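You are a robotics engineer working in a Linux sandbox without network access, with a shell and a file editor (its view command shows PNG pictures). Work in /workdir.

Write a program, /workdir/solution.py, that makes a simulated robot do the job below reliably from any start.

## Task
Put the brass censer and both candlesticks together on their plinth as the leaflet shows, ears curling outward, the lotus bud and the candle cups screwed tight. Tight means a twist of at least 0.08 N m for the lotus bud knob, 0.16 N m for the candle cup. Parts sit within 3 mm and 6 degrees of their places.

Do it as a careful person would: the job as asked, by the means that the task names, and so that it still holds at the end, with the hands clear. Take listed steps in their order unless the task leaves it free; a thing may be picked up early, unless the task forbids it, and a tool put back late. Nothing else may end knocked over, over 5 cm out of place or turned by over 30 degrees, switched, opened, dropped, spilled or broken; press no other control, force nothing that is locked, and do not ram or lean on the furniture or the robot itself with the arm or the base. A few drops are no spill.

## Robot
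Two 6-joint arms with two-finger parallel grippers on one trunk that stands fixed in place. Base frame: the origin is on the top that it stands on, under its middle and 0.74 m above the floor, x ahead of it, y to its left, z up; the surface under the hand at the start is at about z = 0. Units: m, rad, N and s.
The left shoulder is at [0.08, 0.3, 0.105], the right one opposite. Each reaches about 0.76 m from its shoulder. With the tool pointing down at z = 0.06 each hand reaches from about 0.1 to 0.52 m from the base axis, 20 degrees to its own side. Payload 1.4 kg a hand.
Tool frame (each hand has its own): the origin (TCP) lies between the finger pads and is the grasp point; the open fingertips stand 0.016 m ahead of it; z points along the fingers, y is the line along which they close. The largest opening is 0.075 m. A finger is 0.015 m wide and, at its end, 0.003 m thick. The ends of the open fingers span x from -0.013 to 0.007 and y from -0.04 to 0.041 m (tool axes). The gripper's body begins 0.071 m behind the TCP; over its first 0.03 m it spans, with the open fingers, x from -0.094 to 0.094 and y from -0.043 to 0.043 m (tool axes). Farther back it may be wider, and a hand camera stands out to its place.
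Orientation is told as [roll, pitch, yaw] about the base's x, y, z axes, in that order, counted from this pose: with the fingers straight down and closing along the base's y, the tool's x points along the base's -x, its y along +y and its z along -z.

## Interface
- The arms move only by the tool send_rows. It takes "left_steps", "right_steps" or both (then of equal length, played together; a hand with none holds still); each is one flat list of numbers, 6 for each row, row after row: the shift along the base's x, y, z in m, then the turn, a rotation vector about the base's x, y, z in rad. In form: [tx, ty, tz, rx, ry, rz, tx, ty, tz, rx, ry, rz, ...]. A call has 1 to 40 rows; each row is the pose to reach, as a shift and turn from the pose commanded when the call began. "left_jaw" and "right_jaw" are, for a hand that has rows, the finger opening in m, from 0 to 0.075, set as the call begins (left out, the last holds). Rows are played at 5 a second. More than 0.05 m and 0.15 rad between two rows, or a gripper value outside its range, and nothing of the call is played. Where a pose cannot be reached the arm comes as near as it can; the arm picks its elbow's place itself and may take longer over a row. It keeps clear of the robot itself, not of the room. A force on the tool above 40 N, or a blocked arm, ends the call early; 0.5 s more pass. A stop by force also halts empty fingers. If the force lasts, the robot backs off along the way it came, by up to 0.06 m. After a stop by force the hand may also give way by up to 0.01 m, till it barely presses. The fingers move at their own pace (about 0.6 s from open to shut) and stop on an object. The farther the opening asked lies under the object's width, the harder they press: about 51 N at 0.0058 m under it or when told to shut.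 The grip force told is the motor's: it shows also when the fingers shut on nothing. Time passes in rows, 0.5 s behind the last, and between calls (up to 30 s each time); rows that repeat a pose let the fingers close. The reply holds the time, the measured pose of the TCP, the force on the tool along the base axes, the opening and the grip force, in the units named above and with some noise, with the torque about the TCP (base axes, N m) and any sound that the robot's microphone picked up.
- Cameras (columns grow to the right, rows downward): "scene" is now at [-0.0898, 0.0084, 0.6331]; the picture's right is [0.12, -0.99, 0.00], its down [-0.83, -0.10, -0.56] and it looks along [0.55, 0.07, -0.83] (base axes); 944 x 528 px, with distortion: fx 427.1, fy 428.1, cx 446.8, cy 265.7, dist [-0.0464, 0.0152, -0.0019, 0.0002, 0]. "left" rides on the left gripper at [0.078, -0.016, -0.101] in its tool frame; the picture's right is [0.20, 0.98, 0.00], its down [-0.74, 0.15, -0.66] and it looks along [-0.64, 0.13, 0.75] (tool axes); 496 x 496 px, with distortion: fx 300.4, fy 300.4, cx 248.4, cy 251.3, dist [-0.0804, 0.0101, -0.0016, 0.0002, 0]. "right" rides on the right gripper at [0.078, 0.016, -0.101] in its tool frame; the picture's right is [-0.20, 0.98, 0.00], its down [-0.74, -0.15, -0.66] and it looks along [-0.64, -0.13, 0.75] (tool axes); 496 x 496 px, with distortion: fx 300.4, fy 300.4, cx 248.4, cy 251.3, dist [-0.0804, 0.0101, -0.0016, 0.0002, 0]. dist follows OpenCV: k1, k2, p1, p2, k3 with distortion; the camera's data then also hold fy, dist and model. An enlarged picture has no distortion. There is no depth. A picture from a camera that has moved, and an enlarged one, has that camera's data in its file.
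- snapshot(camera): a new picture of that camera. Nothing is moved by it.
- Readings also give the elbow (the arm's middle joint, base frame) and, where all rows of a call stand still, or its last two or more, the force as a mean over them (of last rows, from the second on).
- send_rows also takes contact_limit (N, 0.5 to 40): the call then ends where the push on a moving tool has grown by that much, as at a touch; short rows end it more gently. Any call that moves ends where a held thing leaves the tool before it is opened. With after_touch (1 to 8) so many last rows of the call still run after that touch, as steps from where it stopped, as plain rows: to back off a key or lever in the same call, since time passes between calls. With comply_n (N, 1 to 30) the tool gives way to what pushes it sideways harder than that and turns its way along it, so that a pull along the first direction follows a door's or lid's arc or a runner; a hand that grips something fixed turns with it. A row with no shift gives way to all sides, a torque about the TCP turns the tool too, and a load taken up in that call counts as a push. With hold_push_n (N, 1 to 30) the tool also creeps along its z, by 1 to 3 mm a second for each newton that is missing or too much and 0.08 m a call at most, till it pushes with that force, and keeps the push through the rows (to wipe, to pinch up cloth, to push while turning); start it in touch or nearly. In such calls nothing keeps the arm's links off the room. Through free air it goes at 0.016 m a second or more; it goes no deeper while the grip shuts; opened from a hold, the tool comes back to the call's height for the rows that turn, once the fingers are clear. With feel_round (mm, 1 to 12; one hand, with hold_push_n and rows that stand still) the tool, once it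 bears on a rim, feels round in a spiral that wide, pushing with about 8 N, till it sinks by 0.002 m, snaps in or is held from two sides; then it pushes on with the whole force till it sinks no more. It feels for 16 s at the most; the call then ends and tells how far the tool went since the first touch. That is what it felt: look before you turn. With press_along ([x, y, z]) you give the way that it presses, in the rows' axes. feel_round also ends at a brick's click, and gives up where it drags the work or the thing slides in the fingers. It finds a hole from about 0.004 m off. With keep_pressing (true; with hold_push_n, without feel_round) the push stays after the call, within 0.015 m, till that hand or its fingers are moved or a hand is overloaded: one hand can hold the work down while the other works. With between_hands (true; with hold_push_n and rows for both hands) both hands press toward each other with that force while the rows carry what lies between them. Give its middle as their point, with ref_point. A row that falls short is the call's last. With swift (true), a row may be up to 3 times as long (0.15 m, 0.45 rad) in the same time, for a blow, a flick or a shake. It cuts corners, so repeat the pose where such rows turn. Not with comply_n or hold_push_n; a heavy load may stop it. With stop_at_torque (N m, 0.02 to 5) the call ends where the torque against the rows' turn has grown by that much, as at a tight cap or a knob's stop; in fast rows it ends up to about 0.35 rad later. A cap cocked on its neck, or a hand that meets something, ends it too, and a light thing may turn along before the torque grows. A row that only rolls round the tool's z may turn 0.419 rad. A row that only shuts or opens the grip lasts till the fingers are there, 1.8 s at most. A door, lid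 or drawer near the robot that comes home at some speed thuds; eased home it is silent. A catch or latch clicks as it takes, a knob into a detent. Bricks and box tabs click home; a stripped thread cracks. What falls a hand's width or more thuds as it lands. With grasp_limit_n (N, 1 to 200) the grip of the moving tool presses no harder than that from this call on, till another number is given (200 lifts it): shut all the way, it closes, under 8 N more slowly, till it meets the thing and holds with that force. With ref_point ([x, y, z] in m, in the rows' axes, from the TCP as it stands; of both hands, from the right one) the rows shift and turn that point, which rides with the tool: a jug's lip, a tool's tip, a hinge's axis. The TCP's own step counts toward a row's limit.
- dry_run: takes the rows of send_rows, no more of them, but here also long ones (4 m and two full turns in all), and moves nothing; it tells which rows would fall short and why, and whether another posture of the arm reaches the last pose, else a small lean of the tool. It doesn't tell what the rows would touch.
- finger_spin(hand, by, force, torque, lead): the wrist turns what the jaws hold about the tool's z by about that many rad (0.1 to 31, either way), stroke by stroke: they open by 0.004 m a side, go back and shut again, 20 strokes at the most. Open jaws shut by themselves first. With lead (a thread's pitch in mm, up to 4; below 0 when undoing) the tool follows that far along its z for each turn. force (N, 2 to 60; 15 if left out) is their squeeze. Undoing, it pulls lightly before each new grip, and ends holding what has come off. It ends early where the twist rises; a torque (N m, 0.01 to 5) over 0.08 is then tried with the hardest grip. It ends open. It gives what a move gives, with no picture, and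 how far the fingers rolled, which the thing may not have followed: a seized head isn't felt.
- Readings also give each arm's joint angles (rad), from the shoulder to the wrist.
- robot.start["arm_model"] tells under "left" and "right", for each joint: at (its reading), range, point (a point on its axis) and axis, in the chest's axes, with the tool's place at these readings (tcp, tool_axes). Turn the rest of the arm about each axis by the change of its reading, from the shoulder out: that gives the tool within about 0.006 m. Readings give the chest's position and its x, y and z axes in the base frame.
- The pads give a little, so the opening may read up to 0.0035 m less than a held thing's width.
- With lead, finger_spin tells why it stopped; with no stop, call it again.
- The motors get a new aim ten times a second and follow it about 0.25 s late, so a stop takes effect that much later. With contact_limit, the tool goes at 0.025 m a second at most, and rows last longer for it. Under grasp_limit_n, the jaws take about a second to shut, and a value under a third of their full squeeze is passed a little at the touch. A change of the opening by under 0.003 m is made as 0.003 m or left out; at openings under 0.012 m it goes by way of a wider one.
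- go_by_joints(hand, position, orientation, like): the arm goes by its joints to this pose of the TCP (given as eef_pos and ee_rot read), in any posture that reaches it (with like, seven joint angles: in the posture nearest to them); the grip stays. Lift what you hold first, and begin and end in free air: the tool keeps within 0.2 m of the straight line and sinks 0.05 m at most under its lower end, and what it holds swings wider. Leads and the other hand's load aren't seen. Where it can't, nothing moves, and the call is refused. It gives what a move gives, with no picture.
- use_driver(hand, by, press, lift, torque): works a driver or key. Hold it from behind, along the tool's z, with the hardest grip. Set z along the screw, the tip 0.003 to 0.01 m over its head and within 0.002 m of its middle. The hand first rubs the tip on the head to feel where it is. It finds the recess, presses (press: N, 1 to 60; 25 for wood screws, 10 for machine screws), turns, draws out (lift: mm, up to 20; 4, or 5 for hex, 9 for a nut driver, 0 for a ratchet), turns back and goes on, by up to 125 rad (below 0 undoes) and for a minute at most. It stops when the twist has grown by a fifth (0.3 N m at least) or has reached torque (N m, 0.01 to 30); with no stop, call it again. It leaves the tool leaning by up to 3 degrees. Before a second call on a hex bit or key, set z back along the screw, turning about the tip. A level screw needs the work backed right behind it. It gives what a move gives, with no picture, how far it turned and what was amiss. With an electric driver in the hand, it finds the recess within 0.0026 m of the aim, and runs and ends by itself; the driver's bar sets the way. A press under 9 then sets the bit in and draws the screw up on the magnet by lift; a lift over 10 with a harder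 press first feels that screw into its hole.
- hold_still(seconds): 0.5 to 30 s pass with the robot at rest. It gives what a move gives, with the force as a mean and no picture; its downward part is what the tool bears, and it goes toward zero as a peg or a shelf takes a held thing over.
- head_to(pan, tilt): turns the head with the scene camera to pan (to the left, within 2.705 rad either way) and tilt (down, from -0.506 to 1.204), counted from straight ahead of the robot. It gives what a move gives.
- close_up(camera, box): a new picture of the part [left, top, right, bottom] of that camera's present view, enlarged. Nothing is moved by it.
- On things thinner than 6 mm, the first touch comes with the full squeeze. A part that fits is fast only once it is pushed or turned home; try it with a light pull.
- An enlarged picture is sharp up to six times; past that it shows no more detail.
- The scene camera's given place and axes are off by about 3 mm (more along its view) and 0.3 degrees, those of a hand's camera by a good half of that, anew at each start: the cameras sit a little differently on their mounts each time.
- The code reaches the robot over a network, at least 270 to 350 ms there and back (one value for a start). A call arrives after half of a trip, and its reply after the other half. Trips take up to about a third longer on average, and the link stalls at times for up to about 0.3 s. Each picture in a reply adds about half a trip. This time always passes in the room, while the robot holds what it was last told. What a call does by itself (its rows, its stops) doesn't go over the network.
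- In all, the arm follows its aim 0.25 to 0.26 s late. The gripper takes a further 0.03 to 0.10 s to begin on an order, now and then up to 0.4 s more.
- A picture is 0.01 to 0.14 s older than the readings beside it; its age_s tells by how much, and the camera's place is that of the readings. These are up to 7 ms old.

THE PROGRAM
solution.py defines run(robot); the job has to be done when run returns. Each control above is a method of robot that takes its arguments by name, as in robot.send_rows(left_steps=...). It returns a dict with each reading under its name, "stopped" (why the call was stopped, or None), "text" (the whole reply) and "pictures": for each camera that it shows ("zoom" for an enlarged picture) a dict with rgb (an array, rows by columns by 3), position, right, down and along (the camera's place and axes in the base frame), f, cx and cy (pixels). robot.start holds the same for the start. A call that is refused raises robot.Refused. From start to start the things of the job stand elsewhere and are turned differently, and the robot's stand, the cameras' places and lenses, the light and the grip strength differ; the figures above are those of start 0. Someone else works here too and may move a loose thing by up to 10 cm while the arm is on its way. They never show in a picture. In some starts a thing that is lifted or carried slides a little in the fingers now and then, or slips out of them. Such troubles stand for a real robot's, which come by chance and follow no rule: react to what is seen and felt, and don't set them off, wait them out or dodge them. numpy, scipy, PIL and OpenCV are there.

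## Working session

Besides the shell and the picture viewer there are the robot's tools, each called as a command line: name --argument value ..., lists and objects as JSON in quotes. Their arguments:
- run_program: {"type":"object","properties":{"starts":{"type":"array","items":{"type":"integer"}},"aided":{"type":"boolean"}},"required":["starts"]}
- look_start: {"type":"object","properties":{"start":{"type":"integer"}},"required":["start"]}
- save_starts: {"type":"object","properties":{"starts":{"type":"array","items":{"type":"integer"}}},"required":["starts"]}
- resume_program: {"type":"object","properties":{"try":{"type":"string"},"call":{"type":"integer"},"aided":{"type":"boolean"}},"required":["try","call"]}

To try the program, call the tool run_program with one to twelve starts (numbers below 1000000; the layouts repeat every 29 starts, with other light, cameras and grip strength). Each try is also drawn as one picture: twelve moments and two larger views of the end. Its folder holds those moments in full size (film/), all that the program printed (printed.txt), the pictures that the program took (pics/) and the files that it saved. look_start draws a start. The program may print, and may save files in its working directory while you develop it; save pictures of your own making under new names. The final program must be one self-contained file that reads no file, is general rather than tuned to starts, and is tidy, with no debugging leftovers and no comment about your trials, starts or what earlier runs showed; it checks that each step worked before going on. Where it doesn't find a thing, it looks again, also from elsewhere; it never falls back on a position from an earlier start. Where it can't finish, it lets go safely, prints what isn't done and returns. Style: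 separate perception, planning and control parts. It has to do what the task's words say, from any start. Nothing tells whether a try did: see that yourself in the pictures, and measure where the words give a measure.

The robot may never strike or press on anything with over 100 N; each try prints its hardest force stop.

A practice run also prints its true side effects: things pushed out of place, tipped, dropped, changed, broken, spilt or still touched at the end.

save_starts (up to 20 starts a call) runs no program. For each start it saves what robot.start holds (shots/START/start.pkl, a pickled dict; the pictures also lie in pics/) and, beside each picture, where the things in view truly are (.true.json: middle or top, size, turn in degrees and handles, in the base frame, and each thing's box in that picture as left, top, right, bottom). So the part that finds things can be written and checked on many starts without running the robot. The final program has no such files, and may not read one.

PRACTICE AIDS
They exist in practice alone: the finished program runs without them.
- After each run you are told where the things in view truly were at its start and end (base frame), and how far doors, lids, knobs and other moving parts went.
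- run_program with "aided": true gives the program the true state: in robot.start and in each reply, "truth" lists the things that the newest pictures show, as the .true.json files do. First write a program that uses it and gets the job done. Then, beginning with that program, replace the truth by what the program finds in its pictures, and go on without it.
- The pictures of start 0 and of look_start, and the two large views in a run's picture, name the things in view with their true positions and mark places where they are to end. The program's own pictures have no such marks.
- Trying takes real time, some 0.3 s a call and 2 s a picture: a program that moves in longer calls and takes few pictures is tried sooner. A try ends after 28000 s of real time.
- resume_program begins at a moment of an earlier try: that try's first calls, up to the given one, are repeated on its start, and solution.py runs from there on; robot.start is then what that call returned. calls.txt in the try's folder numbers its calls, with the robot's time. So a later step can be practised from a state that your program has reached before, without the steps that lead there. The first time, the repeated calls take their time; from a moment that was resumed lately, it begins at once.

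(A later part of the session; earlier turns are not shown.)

View /tmp/a.png

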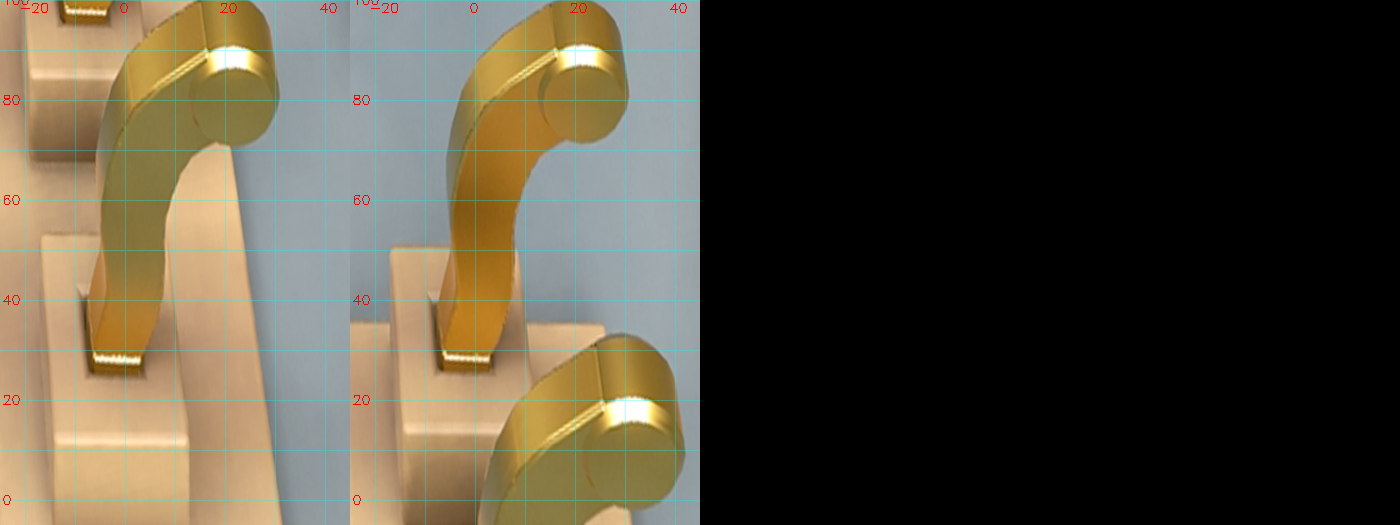

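```bash
cd /workdir && ls -la . src dev cache && wc -l src/*.py dev/*.py && cat src/00_head.py src/10_arm.py
```

```text
.:
total 132
drwxr-xr-x 10 agent agent  4096 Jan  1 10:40 .
drwxr-xr-x 22 root  root   4096 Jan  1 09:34 ..
drwxr-xr-x  2 agent agent  4096 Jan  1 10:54 __pycache__
drwxr-xr-x  2 agent agent  4096 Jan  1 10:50 cache
drwxr-xr-x  2 agent agent  4096 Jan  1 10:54 dev
drwxr-xr-x  2 agent agent  4096 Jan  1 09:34 pics
drwxr-xr-x 23 agent agent  4096 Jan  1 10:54 runs
drwxr-xr-x 31 agent agent  4096 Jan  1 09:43 shots
-rw-r--r--  1 agent agent 87978 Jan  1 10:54 solution.py
drwxr-xr-x  2 agent agent  4096 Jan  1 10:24 src
drwxr-xr-x  3 agent agent  4096 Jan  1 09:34 start0

cache:
total 56
drwxr-xr-x  2 agent agent  4096 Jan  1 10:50 .
drwxr-xr-x 10 agent agent  4096 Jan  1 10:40 ..
-rw-r--r--  1 agent agent 13664 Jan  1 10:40 5db0c713d1.pkl
-rw-r--r--  1 agent agent 14984 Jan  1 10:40 de515efddf.pkl
-rw-r--r--  1 agent agent 14864 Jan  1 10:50 e5f5f6d404.pkl

dev:
total 112
drwxr-xr-x  2 agent agent 4096 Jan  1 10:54 .
drwxr-xr-x 10 agent agent 4096 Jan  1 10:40 ..
-rw-r--r--  1 agent agent  947 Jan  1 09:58 an.py
-rw-r--r--  1 agent agent 3078 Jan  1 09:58 an2.py
-rw-r--r--  1 agent agent 4336 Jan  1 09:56 ba.py
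-rw-r--r--  1 agent agent 1896 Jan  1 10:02 cal_test.py
-rw-r--r--  1 agent agent 8286 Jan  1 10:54 e1.py
-rw-r--r--  1 agent agent 1308 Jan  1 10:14 fit_test.py
-rw-r--r--  1 agent agent 2335 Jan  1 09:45 kin.py
-rw-r--r--  1 agent agent 3828 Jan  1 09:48 lib.py
-rwxr-xr-x  1 agent agent  114 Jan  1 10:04 mk.sh
-rw-r--r--  1 agent agent 1296 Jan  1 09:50 off.py
-rw-r--r--  1 agent agent 5162 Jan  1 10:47 ofl.py
-rw-r--r--  1 agent agent 2275 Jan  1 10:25 plan_test.py
-rw-r--r--  1 agent agent 2169 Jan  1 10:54 r1.py
-rw-r--r--  1 agent agent 2593 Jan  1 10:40 rec.py
-rw-r--r--  1 agent agent 3173 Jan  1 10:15 refine.py
-rw-r--r--  1 agent agent 1949 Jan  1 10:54 s1.py
-rw-r--r--  1 agent agent 1333 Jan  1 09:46 t1.py
-rw-r--r--  1 agent agent  740 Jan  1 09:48 t2.py
-rw-r--r--  1 agent agent 1168 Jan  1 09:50 t3.py
-rw-r--r--  1 agent agent 2581 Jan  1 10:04 t4.py
-rw-r--r--  1 agent agent  640 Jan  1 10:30 t5.py
-rw-r--r--  1 agent agent 1922 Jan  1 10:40 tour.py

src:
total 92
drwxr-xr-x  2 agent agent  4096 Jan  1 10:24 .
drwxr-xr-x 10 agent agent  4096 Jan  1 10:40 ..
-rw-r--r--  1 agent agent  3368 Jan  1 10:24 00_head.py
-rw-r--r--  1 agent agent  7242 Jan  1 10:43 10_arm.py
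-rw-r--r--  1 agent agent  6751 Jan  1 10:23 20_shapes.py
-rw-r--r--  1 agent agent  3470 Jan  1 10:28 21_parts.py
-rw-r--r--  1 agent agent  2315 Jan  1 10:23 22_hand.py
-rw-r--r--  1 agent agent 12352 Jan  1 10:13 30_view.py
-rw-r--r--  1 agent agent 13519 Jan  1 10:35 35_fit.py
-rw-r--r--  1 agent agent 11906 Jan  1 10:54 50_plan.py
-rw-r--r--  1 agent agent 10136 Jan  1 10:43 60_drive.py
   121 src/00_head.py
   145 src/10_arm.py
   143 src/20_shapes.py
    56 src/21_parts.py
    49 src/22_hand.py
   238 src/30_view.py
   254 src/35_fit.py
   234 src/50_plan.py
   195 src/60_drive.py
    14 dev/an.py
    53 dev/an2.py
    68 dev/ba.py
    29 dev/cal_test.py
    98 dev/e1.py
    24 dev/fit_test.py
    48 dev/kin.py
    63 dev/lib.py
    25 dev/off.py
    92 dev/ofl.py
    29 dev/plan_test.py
    31 dev/r1.py
    44 dev/rec.py
    45 dev/refine.py
    23 dev/s1.py
    25 dev/t1.py
    17 dev/t2.py
    22 dev/t3.py
    33 dev/t4.py
     8 dev/t5.py
    29 dev/tour.py
  2255 total
"""Assembles the brass altar set (censer and two candlesticks) on its plinth.

The file has five parts: geometry, models of the arms and the parts, perception,
planning, and control with the job itself. Lengths are in m, angles in rad, and
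poses are 4x4 matrices in the base frame unless a name says otherwise.
"""
import functools
import itertools

import cv2
import numpy as np
import scipy.sparse as sparse
from scipy.linalg import block_diag
from scipy.ndimage import distance_transform_edt
from scipy.sparse.csgraph import dijkstra
from scipy.spatial import ConvexHull
from scipy.spatial.transform import Rotation

cv2.setNumThreads(1)

MM = 1e-3
DEG = np.pi / 180
SIDES = ("left", "right")
UP = np.array([0.0, 0.0, 1.0])


class Trouble(Exception):
    """A step did not work; the message says what was seen or felt."""


# =============================================================================
# Geometry
# =============================================================================

def shift(x=0.0, y=0.0, z=0.0):
    pose = np.eye(4)
    pose[:3, 3] = x, y, z
    return pose


def turn(axis, angle):
    """Poses turned about coordinate axis 0, 1 or 2; angle may be an array."""
    angle = np.asarray(angle, float)
    pose = np.zeros(angle.shape + (4, 4))
    i, j = (axis + 1) % 3, (axis + 2) % 3
    pose[..., axis, axis] = pose[..., 3, 3] = 1
    pose[..., i, i] = pose[..., j, j] = np.cos(angle)
    pose[..., j, i] = np.sin(angle)
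    pose[..., i, j] = -np.sin(angle)
    return pose


def make_pose(rotation, position):
    pose = np.eye(4)
    pose[:3, :3], pose[:3, 3] = rotation, position
    return pose


def inverse(pose):
    out = np.zeros_like(pose)
    out[..., :3, :3] = np.swapaxes(pose[..., :3, :3], -1, -2)
    out[..., :3, 3] = -np.einsum("...ij,...j->...i", out[..., :3, :3], pose[..., :3, 3])
    out[..., 3, 3] = 1
    return out


def apply(pose, points):
    """Points (n x 3) or one point, carried by one pose or by each of many."""
    points = np.asarray(points, float)
    if points.ndim == 1:
        return pose[..., :3, :3] @ points + pose[..., :3, 3]
    return points @ np.swapaxes(pose[..., :3, :3], -1, -2) + pose[..., None, :3, 3]


def rotation_of(vector):
    return cv2.Rodrigues(np.asarray(vector, float))[0]


def nudge(pose, step):
    """The pose shifted by step[:3] and turned about its own origin by step[3:]."""
    return make_pose(rotation_of(step[3:]) @ pose[:3, :3], pose[:3, 3] + step[:3])


def difference(pose, origin):
    """The step that nudges origin onto pose."""
    spin = Rotation.from_matrix(pose[:3, :3] @ origin[:3, :3].T).as_rotvec()
    return np.r_[pose[:3, 3] - origin[:3, 3], spin]


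def norm(vectors):
    return np.linalg.norm(vectors, axis=-1)


def unit(vectors):
    return vectors / np.maximum(norm(vectors), 1e-12)[..., None]


def wrap(angle):
    return (angle + np.pi) % (2 * np.pi) - np.pi


def yaw_of(pose):
    return np.arctan2(pose[1, 0], pose[0, 0])


def lean_of(pose):
    return np.arccos(np.clip(pose[2, 2], -1, 1))


def standing(x, y, z=0.0, yaw=0.0):
    return shift(x, y, z) @ turn(2, yaw)


FINGERS_DOWN = np.diag([-1.0, 1.0, -1.0, 1.0])


def tool_pose(position, heading, tilt):
    """A tool whose fingers close level and lean from straight down toward heading."""
    return shift(*position) @ turn(2, heading) @ turn(1, -tilt) @ FINGERS_DOWN


# =============================================================================
# Models: the arms
# =============================================================================

JOINT_RANGE = np.array([[-2.583, 3.019], [-1.536, 2.059], [0.035, 3.054],
                        [-1.536, 1.536], [0.035, 3.107], [-2.059, 2.059]])
UPPER_ARM, FOREARM, FOREARM_RISE, WRIST, HAND, HAND_OFFSET = 0.264, 0.245, 0.06, 0.0739, 0.1663, 0.044
SHOULDER_HEIGHT, SHOULDER_OFFSET = 0.1051, 0.02
JOINT_AXES = (2, 1, 1, 1, 0, 2)
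JOINT_STIFFNESS = np.array([80.0, 80.0, 80.0, 10.0, 10.0, 10.0])
GRAVITY = 9.81
LINK_MASSES = ((1, 1.47, (0, 0, 0.13)), (2, 0.98, (-0.04, 0, 0.12)), (3, 0.47, (0, 0, 0.04)),
               (4, 0.40, (0, 0, 0.02)), (5, 0.70, (0.01, 0, 0.08)))


class Arm:
    """Kinematics of one arm: as its motors tell it, and with its calibrated errors.

    The errors are a small shift and turn before each joint and at the tool,
    then each joint's give under load, then each joint's backlash.
    """

    ERROR_MEAN = np.r_[np.zeros(4), -0.9, np.zeros(37), [0, 0.04, 0.07, 0.21, 0.35, 0.3],
                       [0.14, 0.1, 0.1, 0.15, 0.12, 0.1]] * DEG

    def __init__(self, side):
        self.side = side
        self.sign = 1 if side == "left" else -1
        self.base = np.array([0.06, 0.3 * self.sign, SHOULDER_HEIGHT])
        self.links = [shift(*self.base), shift(SHOULDER_OFFSET), shift(z=UPPER_ARM),
                      shift(-FOREARM_RISE, 0, FOREARM), shift(z=WRIST), shift(), shift(HAND_OFFSET, 0, HAND)]
        self.senses = np.array([-self.sign, 1, 1, 1, -self.sign, -self.sign])
        self.zeros = np.array([0, 0, 0, 0, np.pi / 2, 0])
        self.set_errors(self.ERROR_MEAN)

    @staticmethod
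    def error_spread():
        links = np.tile(np.r_[[0.7 * MM] * 3, [0.25 * DEG] * 3], (7, 1))
        links[0] = [6 * MM] * 3 + [0.7 * DEG] * 3
        links[6] = [2 * MM] * 3 + [0.7 * DEG] * 3
        for joint, axis in enumerate(JOINT_AXES):
            links[joint, 3 + axis] = 1.5 * DEG
        return np.r_[links.ravel(), np.array([1e-3, 0.02, 0.04, 0.1, 0.15, 0.1]) * DEG, [0.04 * DEG] * 6]

    def set_errors(self, errors):
        self.errors = np.array(errors)
        self.true_links = [link @ nudge(np.eye(4), step)
                           for link, step in zip(self.links, self.errors[:42].reshape(7, 6))]

    def frames(self, q, links=None):
        """Each joint's frame after its turn, then the tool's; q may be n x 6."""
        links = links or self.links
        angles = (np.asarray(q) - self.zeros) * self.senses
        frames, pose = [], np.eye(4)
        for joint, axis in enumerate(JOINT_AXES):
            pose = pose @ links[joint] @ turn(axis, angles[..., joint])
            frames.append(pose)
        return frames + [pose @ links[6]]

    def forward(self, q):
        return self.frames(q)[6]

    def backward(self, pose):
        """Joint angles for one pose or many; NaN where the arm is too short."""
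        wrist = apply(pose, [-HAND_OFFSET, 0, -HAND]) - self.base
        heading = np.arctan2(wrist[..., 1], wrist[..., 0])
        local = turn(2, -heading) @ pose
        pitch = np.arctan2(local[..., 0, 2], local[..., 2, 2]) % (2 * np.pi)
        sway = np.arcsin(np.clip(-local[..., 1, 2], -1, 1))
        rest = turn(0, -sway) @ turn(1, -pitch) @ local
        out = norm(wrist[..., :2]) - SHOULDER_OFFSET - WRIST * np.sin(pitch)
        up = wrist[..., 2] - WRIST * np.cos(pitch)
        forearm = np.hypot(FOREARM, FOREARM_RISE)
        cosine = (out ** 2 + up ** 2 - UPPER_ARM ** 2 - forearm ** 2) / (2 * UPPER_ARM * forearm)
        bend = np.where(abs(cosine) < 0.985, np.arccos(np.clip(cosine, -1, 1)), np.nan)
        shoulder = np.arctan2(out, up) - np.arctan2(forearm * np.sin(bend), UPPER_ARM + forearm * cosine)
        elbow = bend + np.arctan2(FOREARM_RISE, FOREARM)
        roll = np.arctan2(rest[..., 1, 0], rest[..., 0, 0])
        return np.stack([heading, shoulder, elbow, pitch - shoulder - elbow, sway, roll], -1) * self.senses + self.zeros

    @staticmethod
    def margin(q):
        """How far joint angles are from the nearest joint's end; negative if out of reach."""
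        return np.nan_to_num(np.minimum(q - JOINT_RANGE[:, 0], JOINT_RANGE[:, 1] - q), nan=-1).min(-1)

    def joint_lines(self, frames):
        axes = np.stack([f[..., :3, a] * s for f, a, s in zip(frames, JOINT_AXES, self.senses)], -2)
        return axes, np.stack([f[..., :3, 3] for f in frames[:6]], -2)

    def jacobian(self, q, point=None):
        """Step of the tool (or of a point on it) for each joint's turn, 6 x 6."""
        frames = self.frames(q)
        axes, origins = self.joint_lines(frames)
        point = frames[6][:3, 3] if point is None else point
        return np.r_[np.cross(axes, point - origins).T, axes.T]

    def lead(self, q, point, force, moment=0.0):
        """How far each motor's aim has to lead it, to exert a force at a point in the tool's frame."""
        frames = self.frames(q)
        axes, origins = self.joint_lines(frames)
        levers = apply(frames[6], point)[..., None, :] - origins
        moments = np.cross(levers, np.asarray(force)[..., None, :]) + moment
        return (moments * axes).sum(-1) / JOINT_STIFFNESS

    def load_terms(self, q, lag, payload):
        """Gravity's torque on each joint, and the side of its backlash that it rests on."""
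        frames = self.frames(q)
        axes, origins = self.joint_lines(frames)
        torque = np.zeros(np.shape(q))
        for link, mass, middle in LINK_MASSES + ((6, payload, (0, 0, 0)),):
            lever = apply(frames[link], middle)[..., None, :] - origins
            moments = GRAVITY * mass * (lever[..., 0] * axes[..., 1] - lever[..., 1] * axes[..., 0])
            torque[..., :link + 1] += moments[..., :link + 1]
        rest = np.tanh(torque / 0.06)
        rest[..., 0] = lag
        return torque, rest

    def true_frames(self, q, lag=0.0, payload=0.0):
        """Frames with the errors. lag (-1 to 1) is where the first joint lies in its backlash."""
        torque, rest = self.load_terms(q, lag, payload)
        return self.frames(q + self.errors[42:48] * torque + self.errors[48:] * rest, self.true_links)

    def true_pose(self, q, lag=0.0, payload=0.0):
        return self.true_frames(q, lag, payload)[6]

    def solve(self, pose, lag=0.0, payload=0.0, rounds=4):
        """Motor angles that truly bring the tool to one pose or many; NaN if none do."""
        q = goal = self.backward(pose)
        for _ in range(rounds):
            q = q + wrap(goal - self.backward(self.true_pose(q, lag, payload)))
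        return q

    def error_jacobian(self, q, lag, point):
        """Step of a point on the tool for each of the error terms."""
        frames = self.true_frames(q, lag)
        columns = []
        for parent, link in zip([np.eye(4)] + frames[:6], self.true_links):
            frame = parent @ link
            axes = parent[:3, :3].T
            columns += [np.c_[axes, np.zeros((3, 3))], np.c_[np.cross(axes, point - frame[:3, 3]), axes]]
        by_joint = self.jacobian(q, point).T
        columns += [by_joint * term[:, None] for term in self.load_terms(q, lag, 0.0)]
        return np.vstack(columns).T
```

```bash
cd /workdir && cat src/20_shapes.py src/21_parts.py src/22_hand.py
```

```text
# =============================================================================
# Models: the parts and the gripper
# =============================================================================

class Piece:
    """A convex piece of a shape.

    look names its material. give tells how far (as a share of its radius) its
    outline may lie inside the model, as on flutes; None keeps it out of fits.
    """

    def __init__(self, corners, look="brass", give=0.0, round_=False):
        self.corners, self.look, self.give, self.round = np.asarray(corners, float), look, give, round_

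    def planes(self):
        return np.unique(ConvexHull(self.corners).equations.round(7), axis=0)

    def distance(self, points):
        """At least how far points are from the piece; negative inside it."""
        return (points @ self.planes[:, :3].T + self.planes[:, 3]).max(-1)

    def skin(self, gap):
        """Points about gap apart all over the surface."""
        points = [self.corners]
        for a, b, c in self.corners[ConvexHull(self.corners).simplices]:
            steps = int(2 * norm(np.array([b - a, c - b, a - c])).max() / gap) + 1
            i, j = np.tril_indices(steps + 1)
            points.append(a + np.outer(i / steps, b - a) + np.outer(j / steps, c - b))
        points = np.concatenate(points)
        kept = np.unique(np.round(points / gap).astype(int), axis=0, return_index=True)[1]
        return points[np.union1d(kept, np.arange(8 * (len(self.corners) <= 16)))]


def lathe(profile, look="brass", give=0.0, sides=40):
    """Pieces of a body of revolution from its (radius, height) corners in mm."""
    angles = np.arange(sides) * 2 * np.pi / sides
    rings = [np.c_[r * np.cos(angles), r * np.sin(angles), np.full(sides, z)] * MM for r, z in profile]
    return [Piece(np.r_[a, b], look, give, True) for a, b in zip(rings, rings[1:]) if a[0, 2] != b[0, 2]]


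def block(xs, ys, zs, look="brass", give=0.0):
    """A box from its spans in mm; a single number is a span centred on zero."""
    spans = [(-s / 2, s / 2) if np.isscalar(s) else s for s in (xs, ys, zs)]
    return [Piece(np.array(list(itertools.product(*spans))) * MM, look, give)]


def plate(outline, thickness):
    """A convex outline of (x, z) corners in mm, made thick along y."""
    return [Piece(np.array([(x, y, z) for x, z in outline for y in (-thickness / 2, thickness / 2)]) * MM)]


class Shape:
    """A rigid thing. Its origin is the middle of its underside and z is its axis.

    period is the turn about z after which it looks the same; 0 if it is round.
    """

    def __init__(self, name, pieces, period=0.0, mass=0.0, holds=(), gap=6 * MM):
        self.name, self.pieces, self.period, self.mass, self.holds, self.gap = name, pieces, period, mass, holds, gap
        self.corners = np.concatenate([piece.corners for piece in pieces])
        self.low, self.high = self.corners.min(0), self.corners.max(0)
        self.middle = (self.low + self.high) / 2
        self.radius = norm(self.corners - self.middle).max()
        self.box = np.array(list(itertools.product(*zip(self.low, self.high))))

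    def field(self):
        """Distances to the shape on a grid around it: first corner, cell size, values."""
        cell = max(1.25 * MM, (np.prod(self.high - self.low + 0.03) / 3e5) ** (1 / 3))
        corner = self.low - 0.015
        filled = np.zeros(np.ceil((self.high + 0.015 - corner) / cell).astype(int) + 1, bool)
        for piece in self.pieces:
            spans = tuple(slice(int(a), int(b) + 2) for a, b in
                          zip((piece.corners.min(0) - corner) / cell, (piece.corners.max(0) - corner) / cell))
            points = np.moveaxis(np.mgrid[spans], 0, -1) * cell + corner
            filled[spans] |= piece.distance(points) < 0.4 * cell
        return corner, cell, (distance_transform_edt(~filled) * cell).astype(np.float32)

    def distance(self, points):
        """How far points in the shape's frame are from it."""
        if len(self.pieces) <= 2 and not self.pieces[0].round:
            return np.min([piece.distance(points) for piece in self.pieces], 0)
        corner, cell, values = self.field
        place = (points - corner) / cell
        within = np.clip(place, 0, np.array(values.shape) - 1)
        index = (within + 0.5).astype(int)
        return np.hypot(values[index[..., 0], index[..., 1], index[..., 2]], norm(place - within) * cell)

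    def clusters(self):
        """The surface as groups of points: (middle, radius, points) for each."""
        groups = [piece.skin(self.gap) for piece in self.pieces]
        if self.holds:
            groups = [np.concatenate(groups)]
        return [(g.mean(0), norm(g - g.mean(0)).max(), g) for g in groups]

    def grasps(self):
        """Tool poses in the shape's frame, by hold, lean and azimuth; NaN where a hold has none."""
        return np.array([hold.tool_poses() for hold in self.holds])


LEANS = np.arange(-127.5, 136, 7.5) * DEG
AZIMUTHS = np.arange(24) * 15 * DEG
FINGER_END = 15.5 * MM


class Hold:
    """A place to grip a shape, in mm.

    point lies midway between the two pads, which are width apart. The fingers' ends
    reach depth below it. every is the turn (degrees) between the azimuths that fit.
    """

    def __init__(self, point, width, depth, every=15, first=0, cost=0.0):
        self.point, self.width, self.depth = np.array(point) * MM, width * MM, depth * MM
        self.fits = (np.round(AZIMUTHS / DEG) - first) % every == 0
        self.cost = cost

    def tool_pose(self, lean, azimuth):
        """The tool in the shape's frame, leaning from the shape's axis toward azimuth."""
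        pad = shift((self.depth - 6 * MM) * np.sin(lean), 0,
                    max(self.depth * np.cos(lean), min(self.depth, 7 * MM)) - FINGER_END)
        return shift(*self.point) @ turn(2, azimuth) @ turn(1, -lean) @ FINGERS_DOWN @ pad

    def tool_poses(self):
        poses = np.array([self.tool_pose(lean, AZIMUTHS) for lean in LEANS])
        poses[:, ~self.fits] = np.nan
        return poses


def ear_pieces(spine, boss):
    """The ear's bar along a spine of (x, z, half width) in mm, with its round boss."""
    spine = np.array(spine, float)
    along = unit(np.gradient(spine[:, :2], axis=0))
    across = np.c_[along[:, 1], -along[:, 0]] * spine[:, 2:]
    pairs = np.stack([spine[:, :2] - across, spine[:, :2] + across], 1)
    angles = np.arange(24) * np.pi / 12
    disc = np.c_[boss[0] + boss[2] * np.cos(angles), boss[1] + boss[2] * np.sin(angles)]
    return sum((plate(np.r_[a, b], boss[3]) for a, b in zip(pairs, pairs[1:])), []) + plate(disc, boss[4])


def rounded_board(length, width, bottom, top, radius):
    layers = ((0, 2, 1), (2, 0, 1), (2, 2, 0), (0.85, 0.85, 0.42))
    corners = [block(length - a * radius, width - b * radius, (bottom + c * radius, top - c * radius))[0].corners
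               for a, b, c in layers]
    return [Piece(np.concatenate(corners), "wood")]


PLINTH_TOP = 20.5 * MM
RING_OFFSET = 131.7 * MM
SOCKET_OFFSET = 52.5 * MM

PLINTH = Shape("plinth", rounded_board(360, 110, 8, 20.5, 2.3) + block(334, 70, (20.5, 25), "wood", None), np.pi)
STAND = Shape("censer stand",
              block(80, 56, (0, 7.5)) + block(66.8, 44.6, (7.5, 12.5))
              + lathe([(20.4, 12.5), (13.3, 22), (12, 28), (13.9, 36), (22, 43), (22, 45)]) + block(23.8, 13.4, (45, 55)),
              np.pi, 0.4, [Hold((0, 0, 44), 44, 13)])
BOWL = Shape("censer bowl",
             block(37, 31, (0, 10))
             + lathe([(21, 10), (27.1, 15), (35.8, 20), (42.4, 31), (43.5, 38), (42.6, 47), (35.4, 58), (25, 65)], give=0.02)
             + lathe([(27.9, 65), (27.9, 75)]) + block((43, 61.4), 15.7, (28, 51.5)) + block((-61.4, -43), 15.7, (28, 51.5)),
             np.pi, 0.4, [Hold((0, 0, 70), 55.8, 3.5)])
LID = Shape("censer lid",
            lathe([(23, 0), (23, 7), (28.5, 7), (28.5, 15)])
            + lathe([(28.5, 15), (24.6, 20.4), (19.3, 26.4), (14.9, 30.3), (10, 32)], give=0.02)
            + lathe([(10, 32), (10, 35), (3, 35), (3, 42), (2, 43)]),
            0, 0.15, [Hold((0, 0, 11), 57, 4)])
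KNOB = Shape("lotus bud",
             lathe([(10.5, 0), (10.5, 3), (7, 6), (7, 9)])
             + lathe([(7, 9), (11.4, 14), (12, 19), (10.2, 27), (5, 35), (0.9, 40)], give=0.04),
             0, 0.06, [Hold((0, 0, 18), 24, 8)])
EAR = Shape("censer ear",
            block(10, 8, (0, 23))
            + ear_pieces([(0, 23, 6), (0, 45, 6), (3, 58, 6), (10, 69, 6), (19, 75, 5)], (21, 75, 9, 8, 10)),
            2 * np.pi, 0.06, [Hold((0, 0, 34), 8, 7, 180), Hold((2, 0, 55), 8, 9, 180), Hold((21, 0, 75), 10, 8, 180),
                              Hold((0, 0, 33), 12, 5, 180, 90, 0.3)])
FOOT = Shape("candlestick foot",
             lathe([(29.2, 0), (29.2, 6.2), (11.4, 24.5), (11.4, 35.7)])
             + lathe([(3, 35.7), (3, 147), (2, 148)], "steel"),
             0, 0.3, [Hold((0, 0, 85), 6, 12), Hold((0, 0, 105), 6, 12, cost=0.2), Hold((0, 0, 30), 23, 4, cost=0.5)])
STEM = Shape("fluted stem",
             lathe([(13.5, 0), (13.5, 3), (10.2, 5.8)])
             + lathe([(10.2, 5.8), (16.5, 12), (17.8, 18), (17.4, 24), (14.6, 31), (9.4, 40.8)], give=0.03)
             + lathe([(9.4, 40.8), (9.4, 44.4), (12, 47), (12, 50)]),
             0, 0.2, [Hold((0, 0, 48.5), 24, 9)])
PAN = Shape("drip pan", lathe([(12, 0), (40, 3.3), (40, 5), (11.5, 5), (11.5, 16)]),
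            0, 0.12, [Hold((0, 0, 11), 23, 4)])
NECK = Shape("plain neck",
             lathe([(12.5, 0), (12.5, 3), (8.5, 6), (8.5, 16), (11.5, 19), (8.5, 22), (8.5, 32), (12.5, 35), (12.5, 38)]),
             0, 0.08, [Hold((0, 0, 36.5), 25, 13)])
CUP = Shape("candle cup", lathe([(11.5, 0), (11.5, 3), (9, 5), (9, 8.5), (13.5, 13.5), (13.7, 28), (17, 32), (17, 34)]),
            0, 0.08, [Hold((0, 0, 33), 34, 12)])
EAR_BLOCK = Shape("ear block", block(56, 75, (0, 5), "wood") + block((-12.5, 12.5), 69, (5, 26), "wood"), np.pi)
POST = Shape("camera post", lathe([(62, 0), (62, 30)], "robot", None, 12) + block((-70, 35), 70, (30, 700), "robot", None))
PARTS = (STAND, BOWL, LID, KNOB, EAR, FOOT, STEM, PAN, NECK, CUP)


def solid(*layers):
    """A convex grey piece from layers of (z, x span, y span) in mm."""
    return [Piece(np.array([(x, y, z) for z, xs, ys in layers for x in xs for y in ys]) * MM, "robot", None)]


def strut(start, end, width):
    """A square bar between two points in mm."""
    along = unit(np.subtract(end, start))
    across = unit(np.cross(along, [0.1, 1, 0.1]))
    spokes = np.array([across, np.cross(along, across)]) * width / 2
    corners = [tip + a * spokes[0] + b * spokes[1] for tip in (start, end) for a in (-1, 1) for b in (-1, 1)]
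    return [Piece(np.array(corners) * MM, "robot", None)]


def finger(sign):
    """One finger in the tool's frame with the jaws shut."""
    def out(thickness):
        return 0, sign * thickness
    pieces = (solid((15, (-6, 6.5), out(3)), (-20, (-35, 6.5), out(14)))
              + solid((-20, (-35, 6.5), out(14)), (-42, (-60, 6.5), out(21)))
              + solid((-42, (-60, 6.5), out(21)), (-57, (-98, 6.5), out(27)), (-66, (-98, 6.5), out(27))))
    return Shape("finger", pieces, gap=5 * MM)


def palm(sign):
    """The gripper's body, with the camera on its bracket, in the tool's frame."""
    lens = np.array([78, -16 * sign, -101])
    back = lens + 12 * np.array([0.64, -0.13 * sign, -0.75])
    motor = lathe([(30, -200), (30, -95)], "robot", None, 12)[0]
    motor.corners[:, 0] -= HAND_OFFSET
    return Shape("palm", solid((-60, (-100, 7), (-43, 43)), (-95, (-95, 3), (-43, 43))) + [motor]
                 + strut(lens, 2 * back - lens, 24) + strut(back, np.array([-20, 0, -125]), 10), gap=9 * MM)


FINGERS = {sign: finger(sign) for sign in (-1, 1)}
PALMS = {"left": palm(1), "right": palm(-1)}
LIMBS = [Shape(name, pieces, gap=20 * MM) for name, pieces in (
    ("shoulder", strut([10, 0, -100], [10, 0, 40], 85)),
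    ("upper arm", strut([0, 0, -30], [0, 0, 295], 75)),
    ("forearm", strut([-20, 0, -20], [-60, 0, 60], 90) + strut([-60, 0, 30], [-60, 0, 275], 62)),
    ("wrist", strut([0, 0, -32], [0, 0, 105], 70)))]


def robot_bodies(side, frames, width):
    """The bodies of one arm at these joint frames and jaw opening."""
    return ([Body(FINGERS[sign], frames[6] @ shift(y=sign * width / 2)) for sign in (-1, 1)]
            + [Body(PALMS[side], frames[6])] + [Body(shape, frame) for shape, frame in zip(LIMBS, frames)])
```

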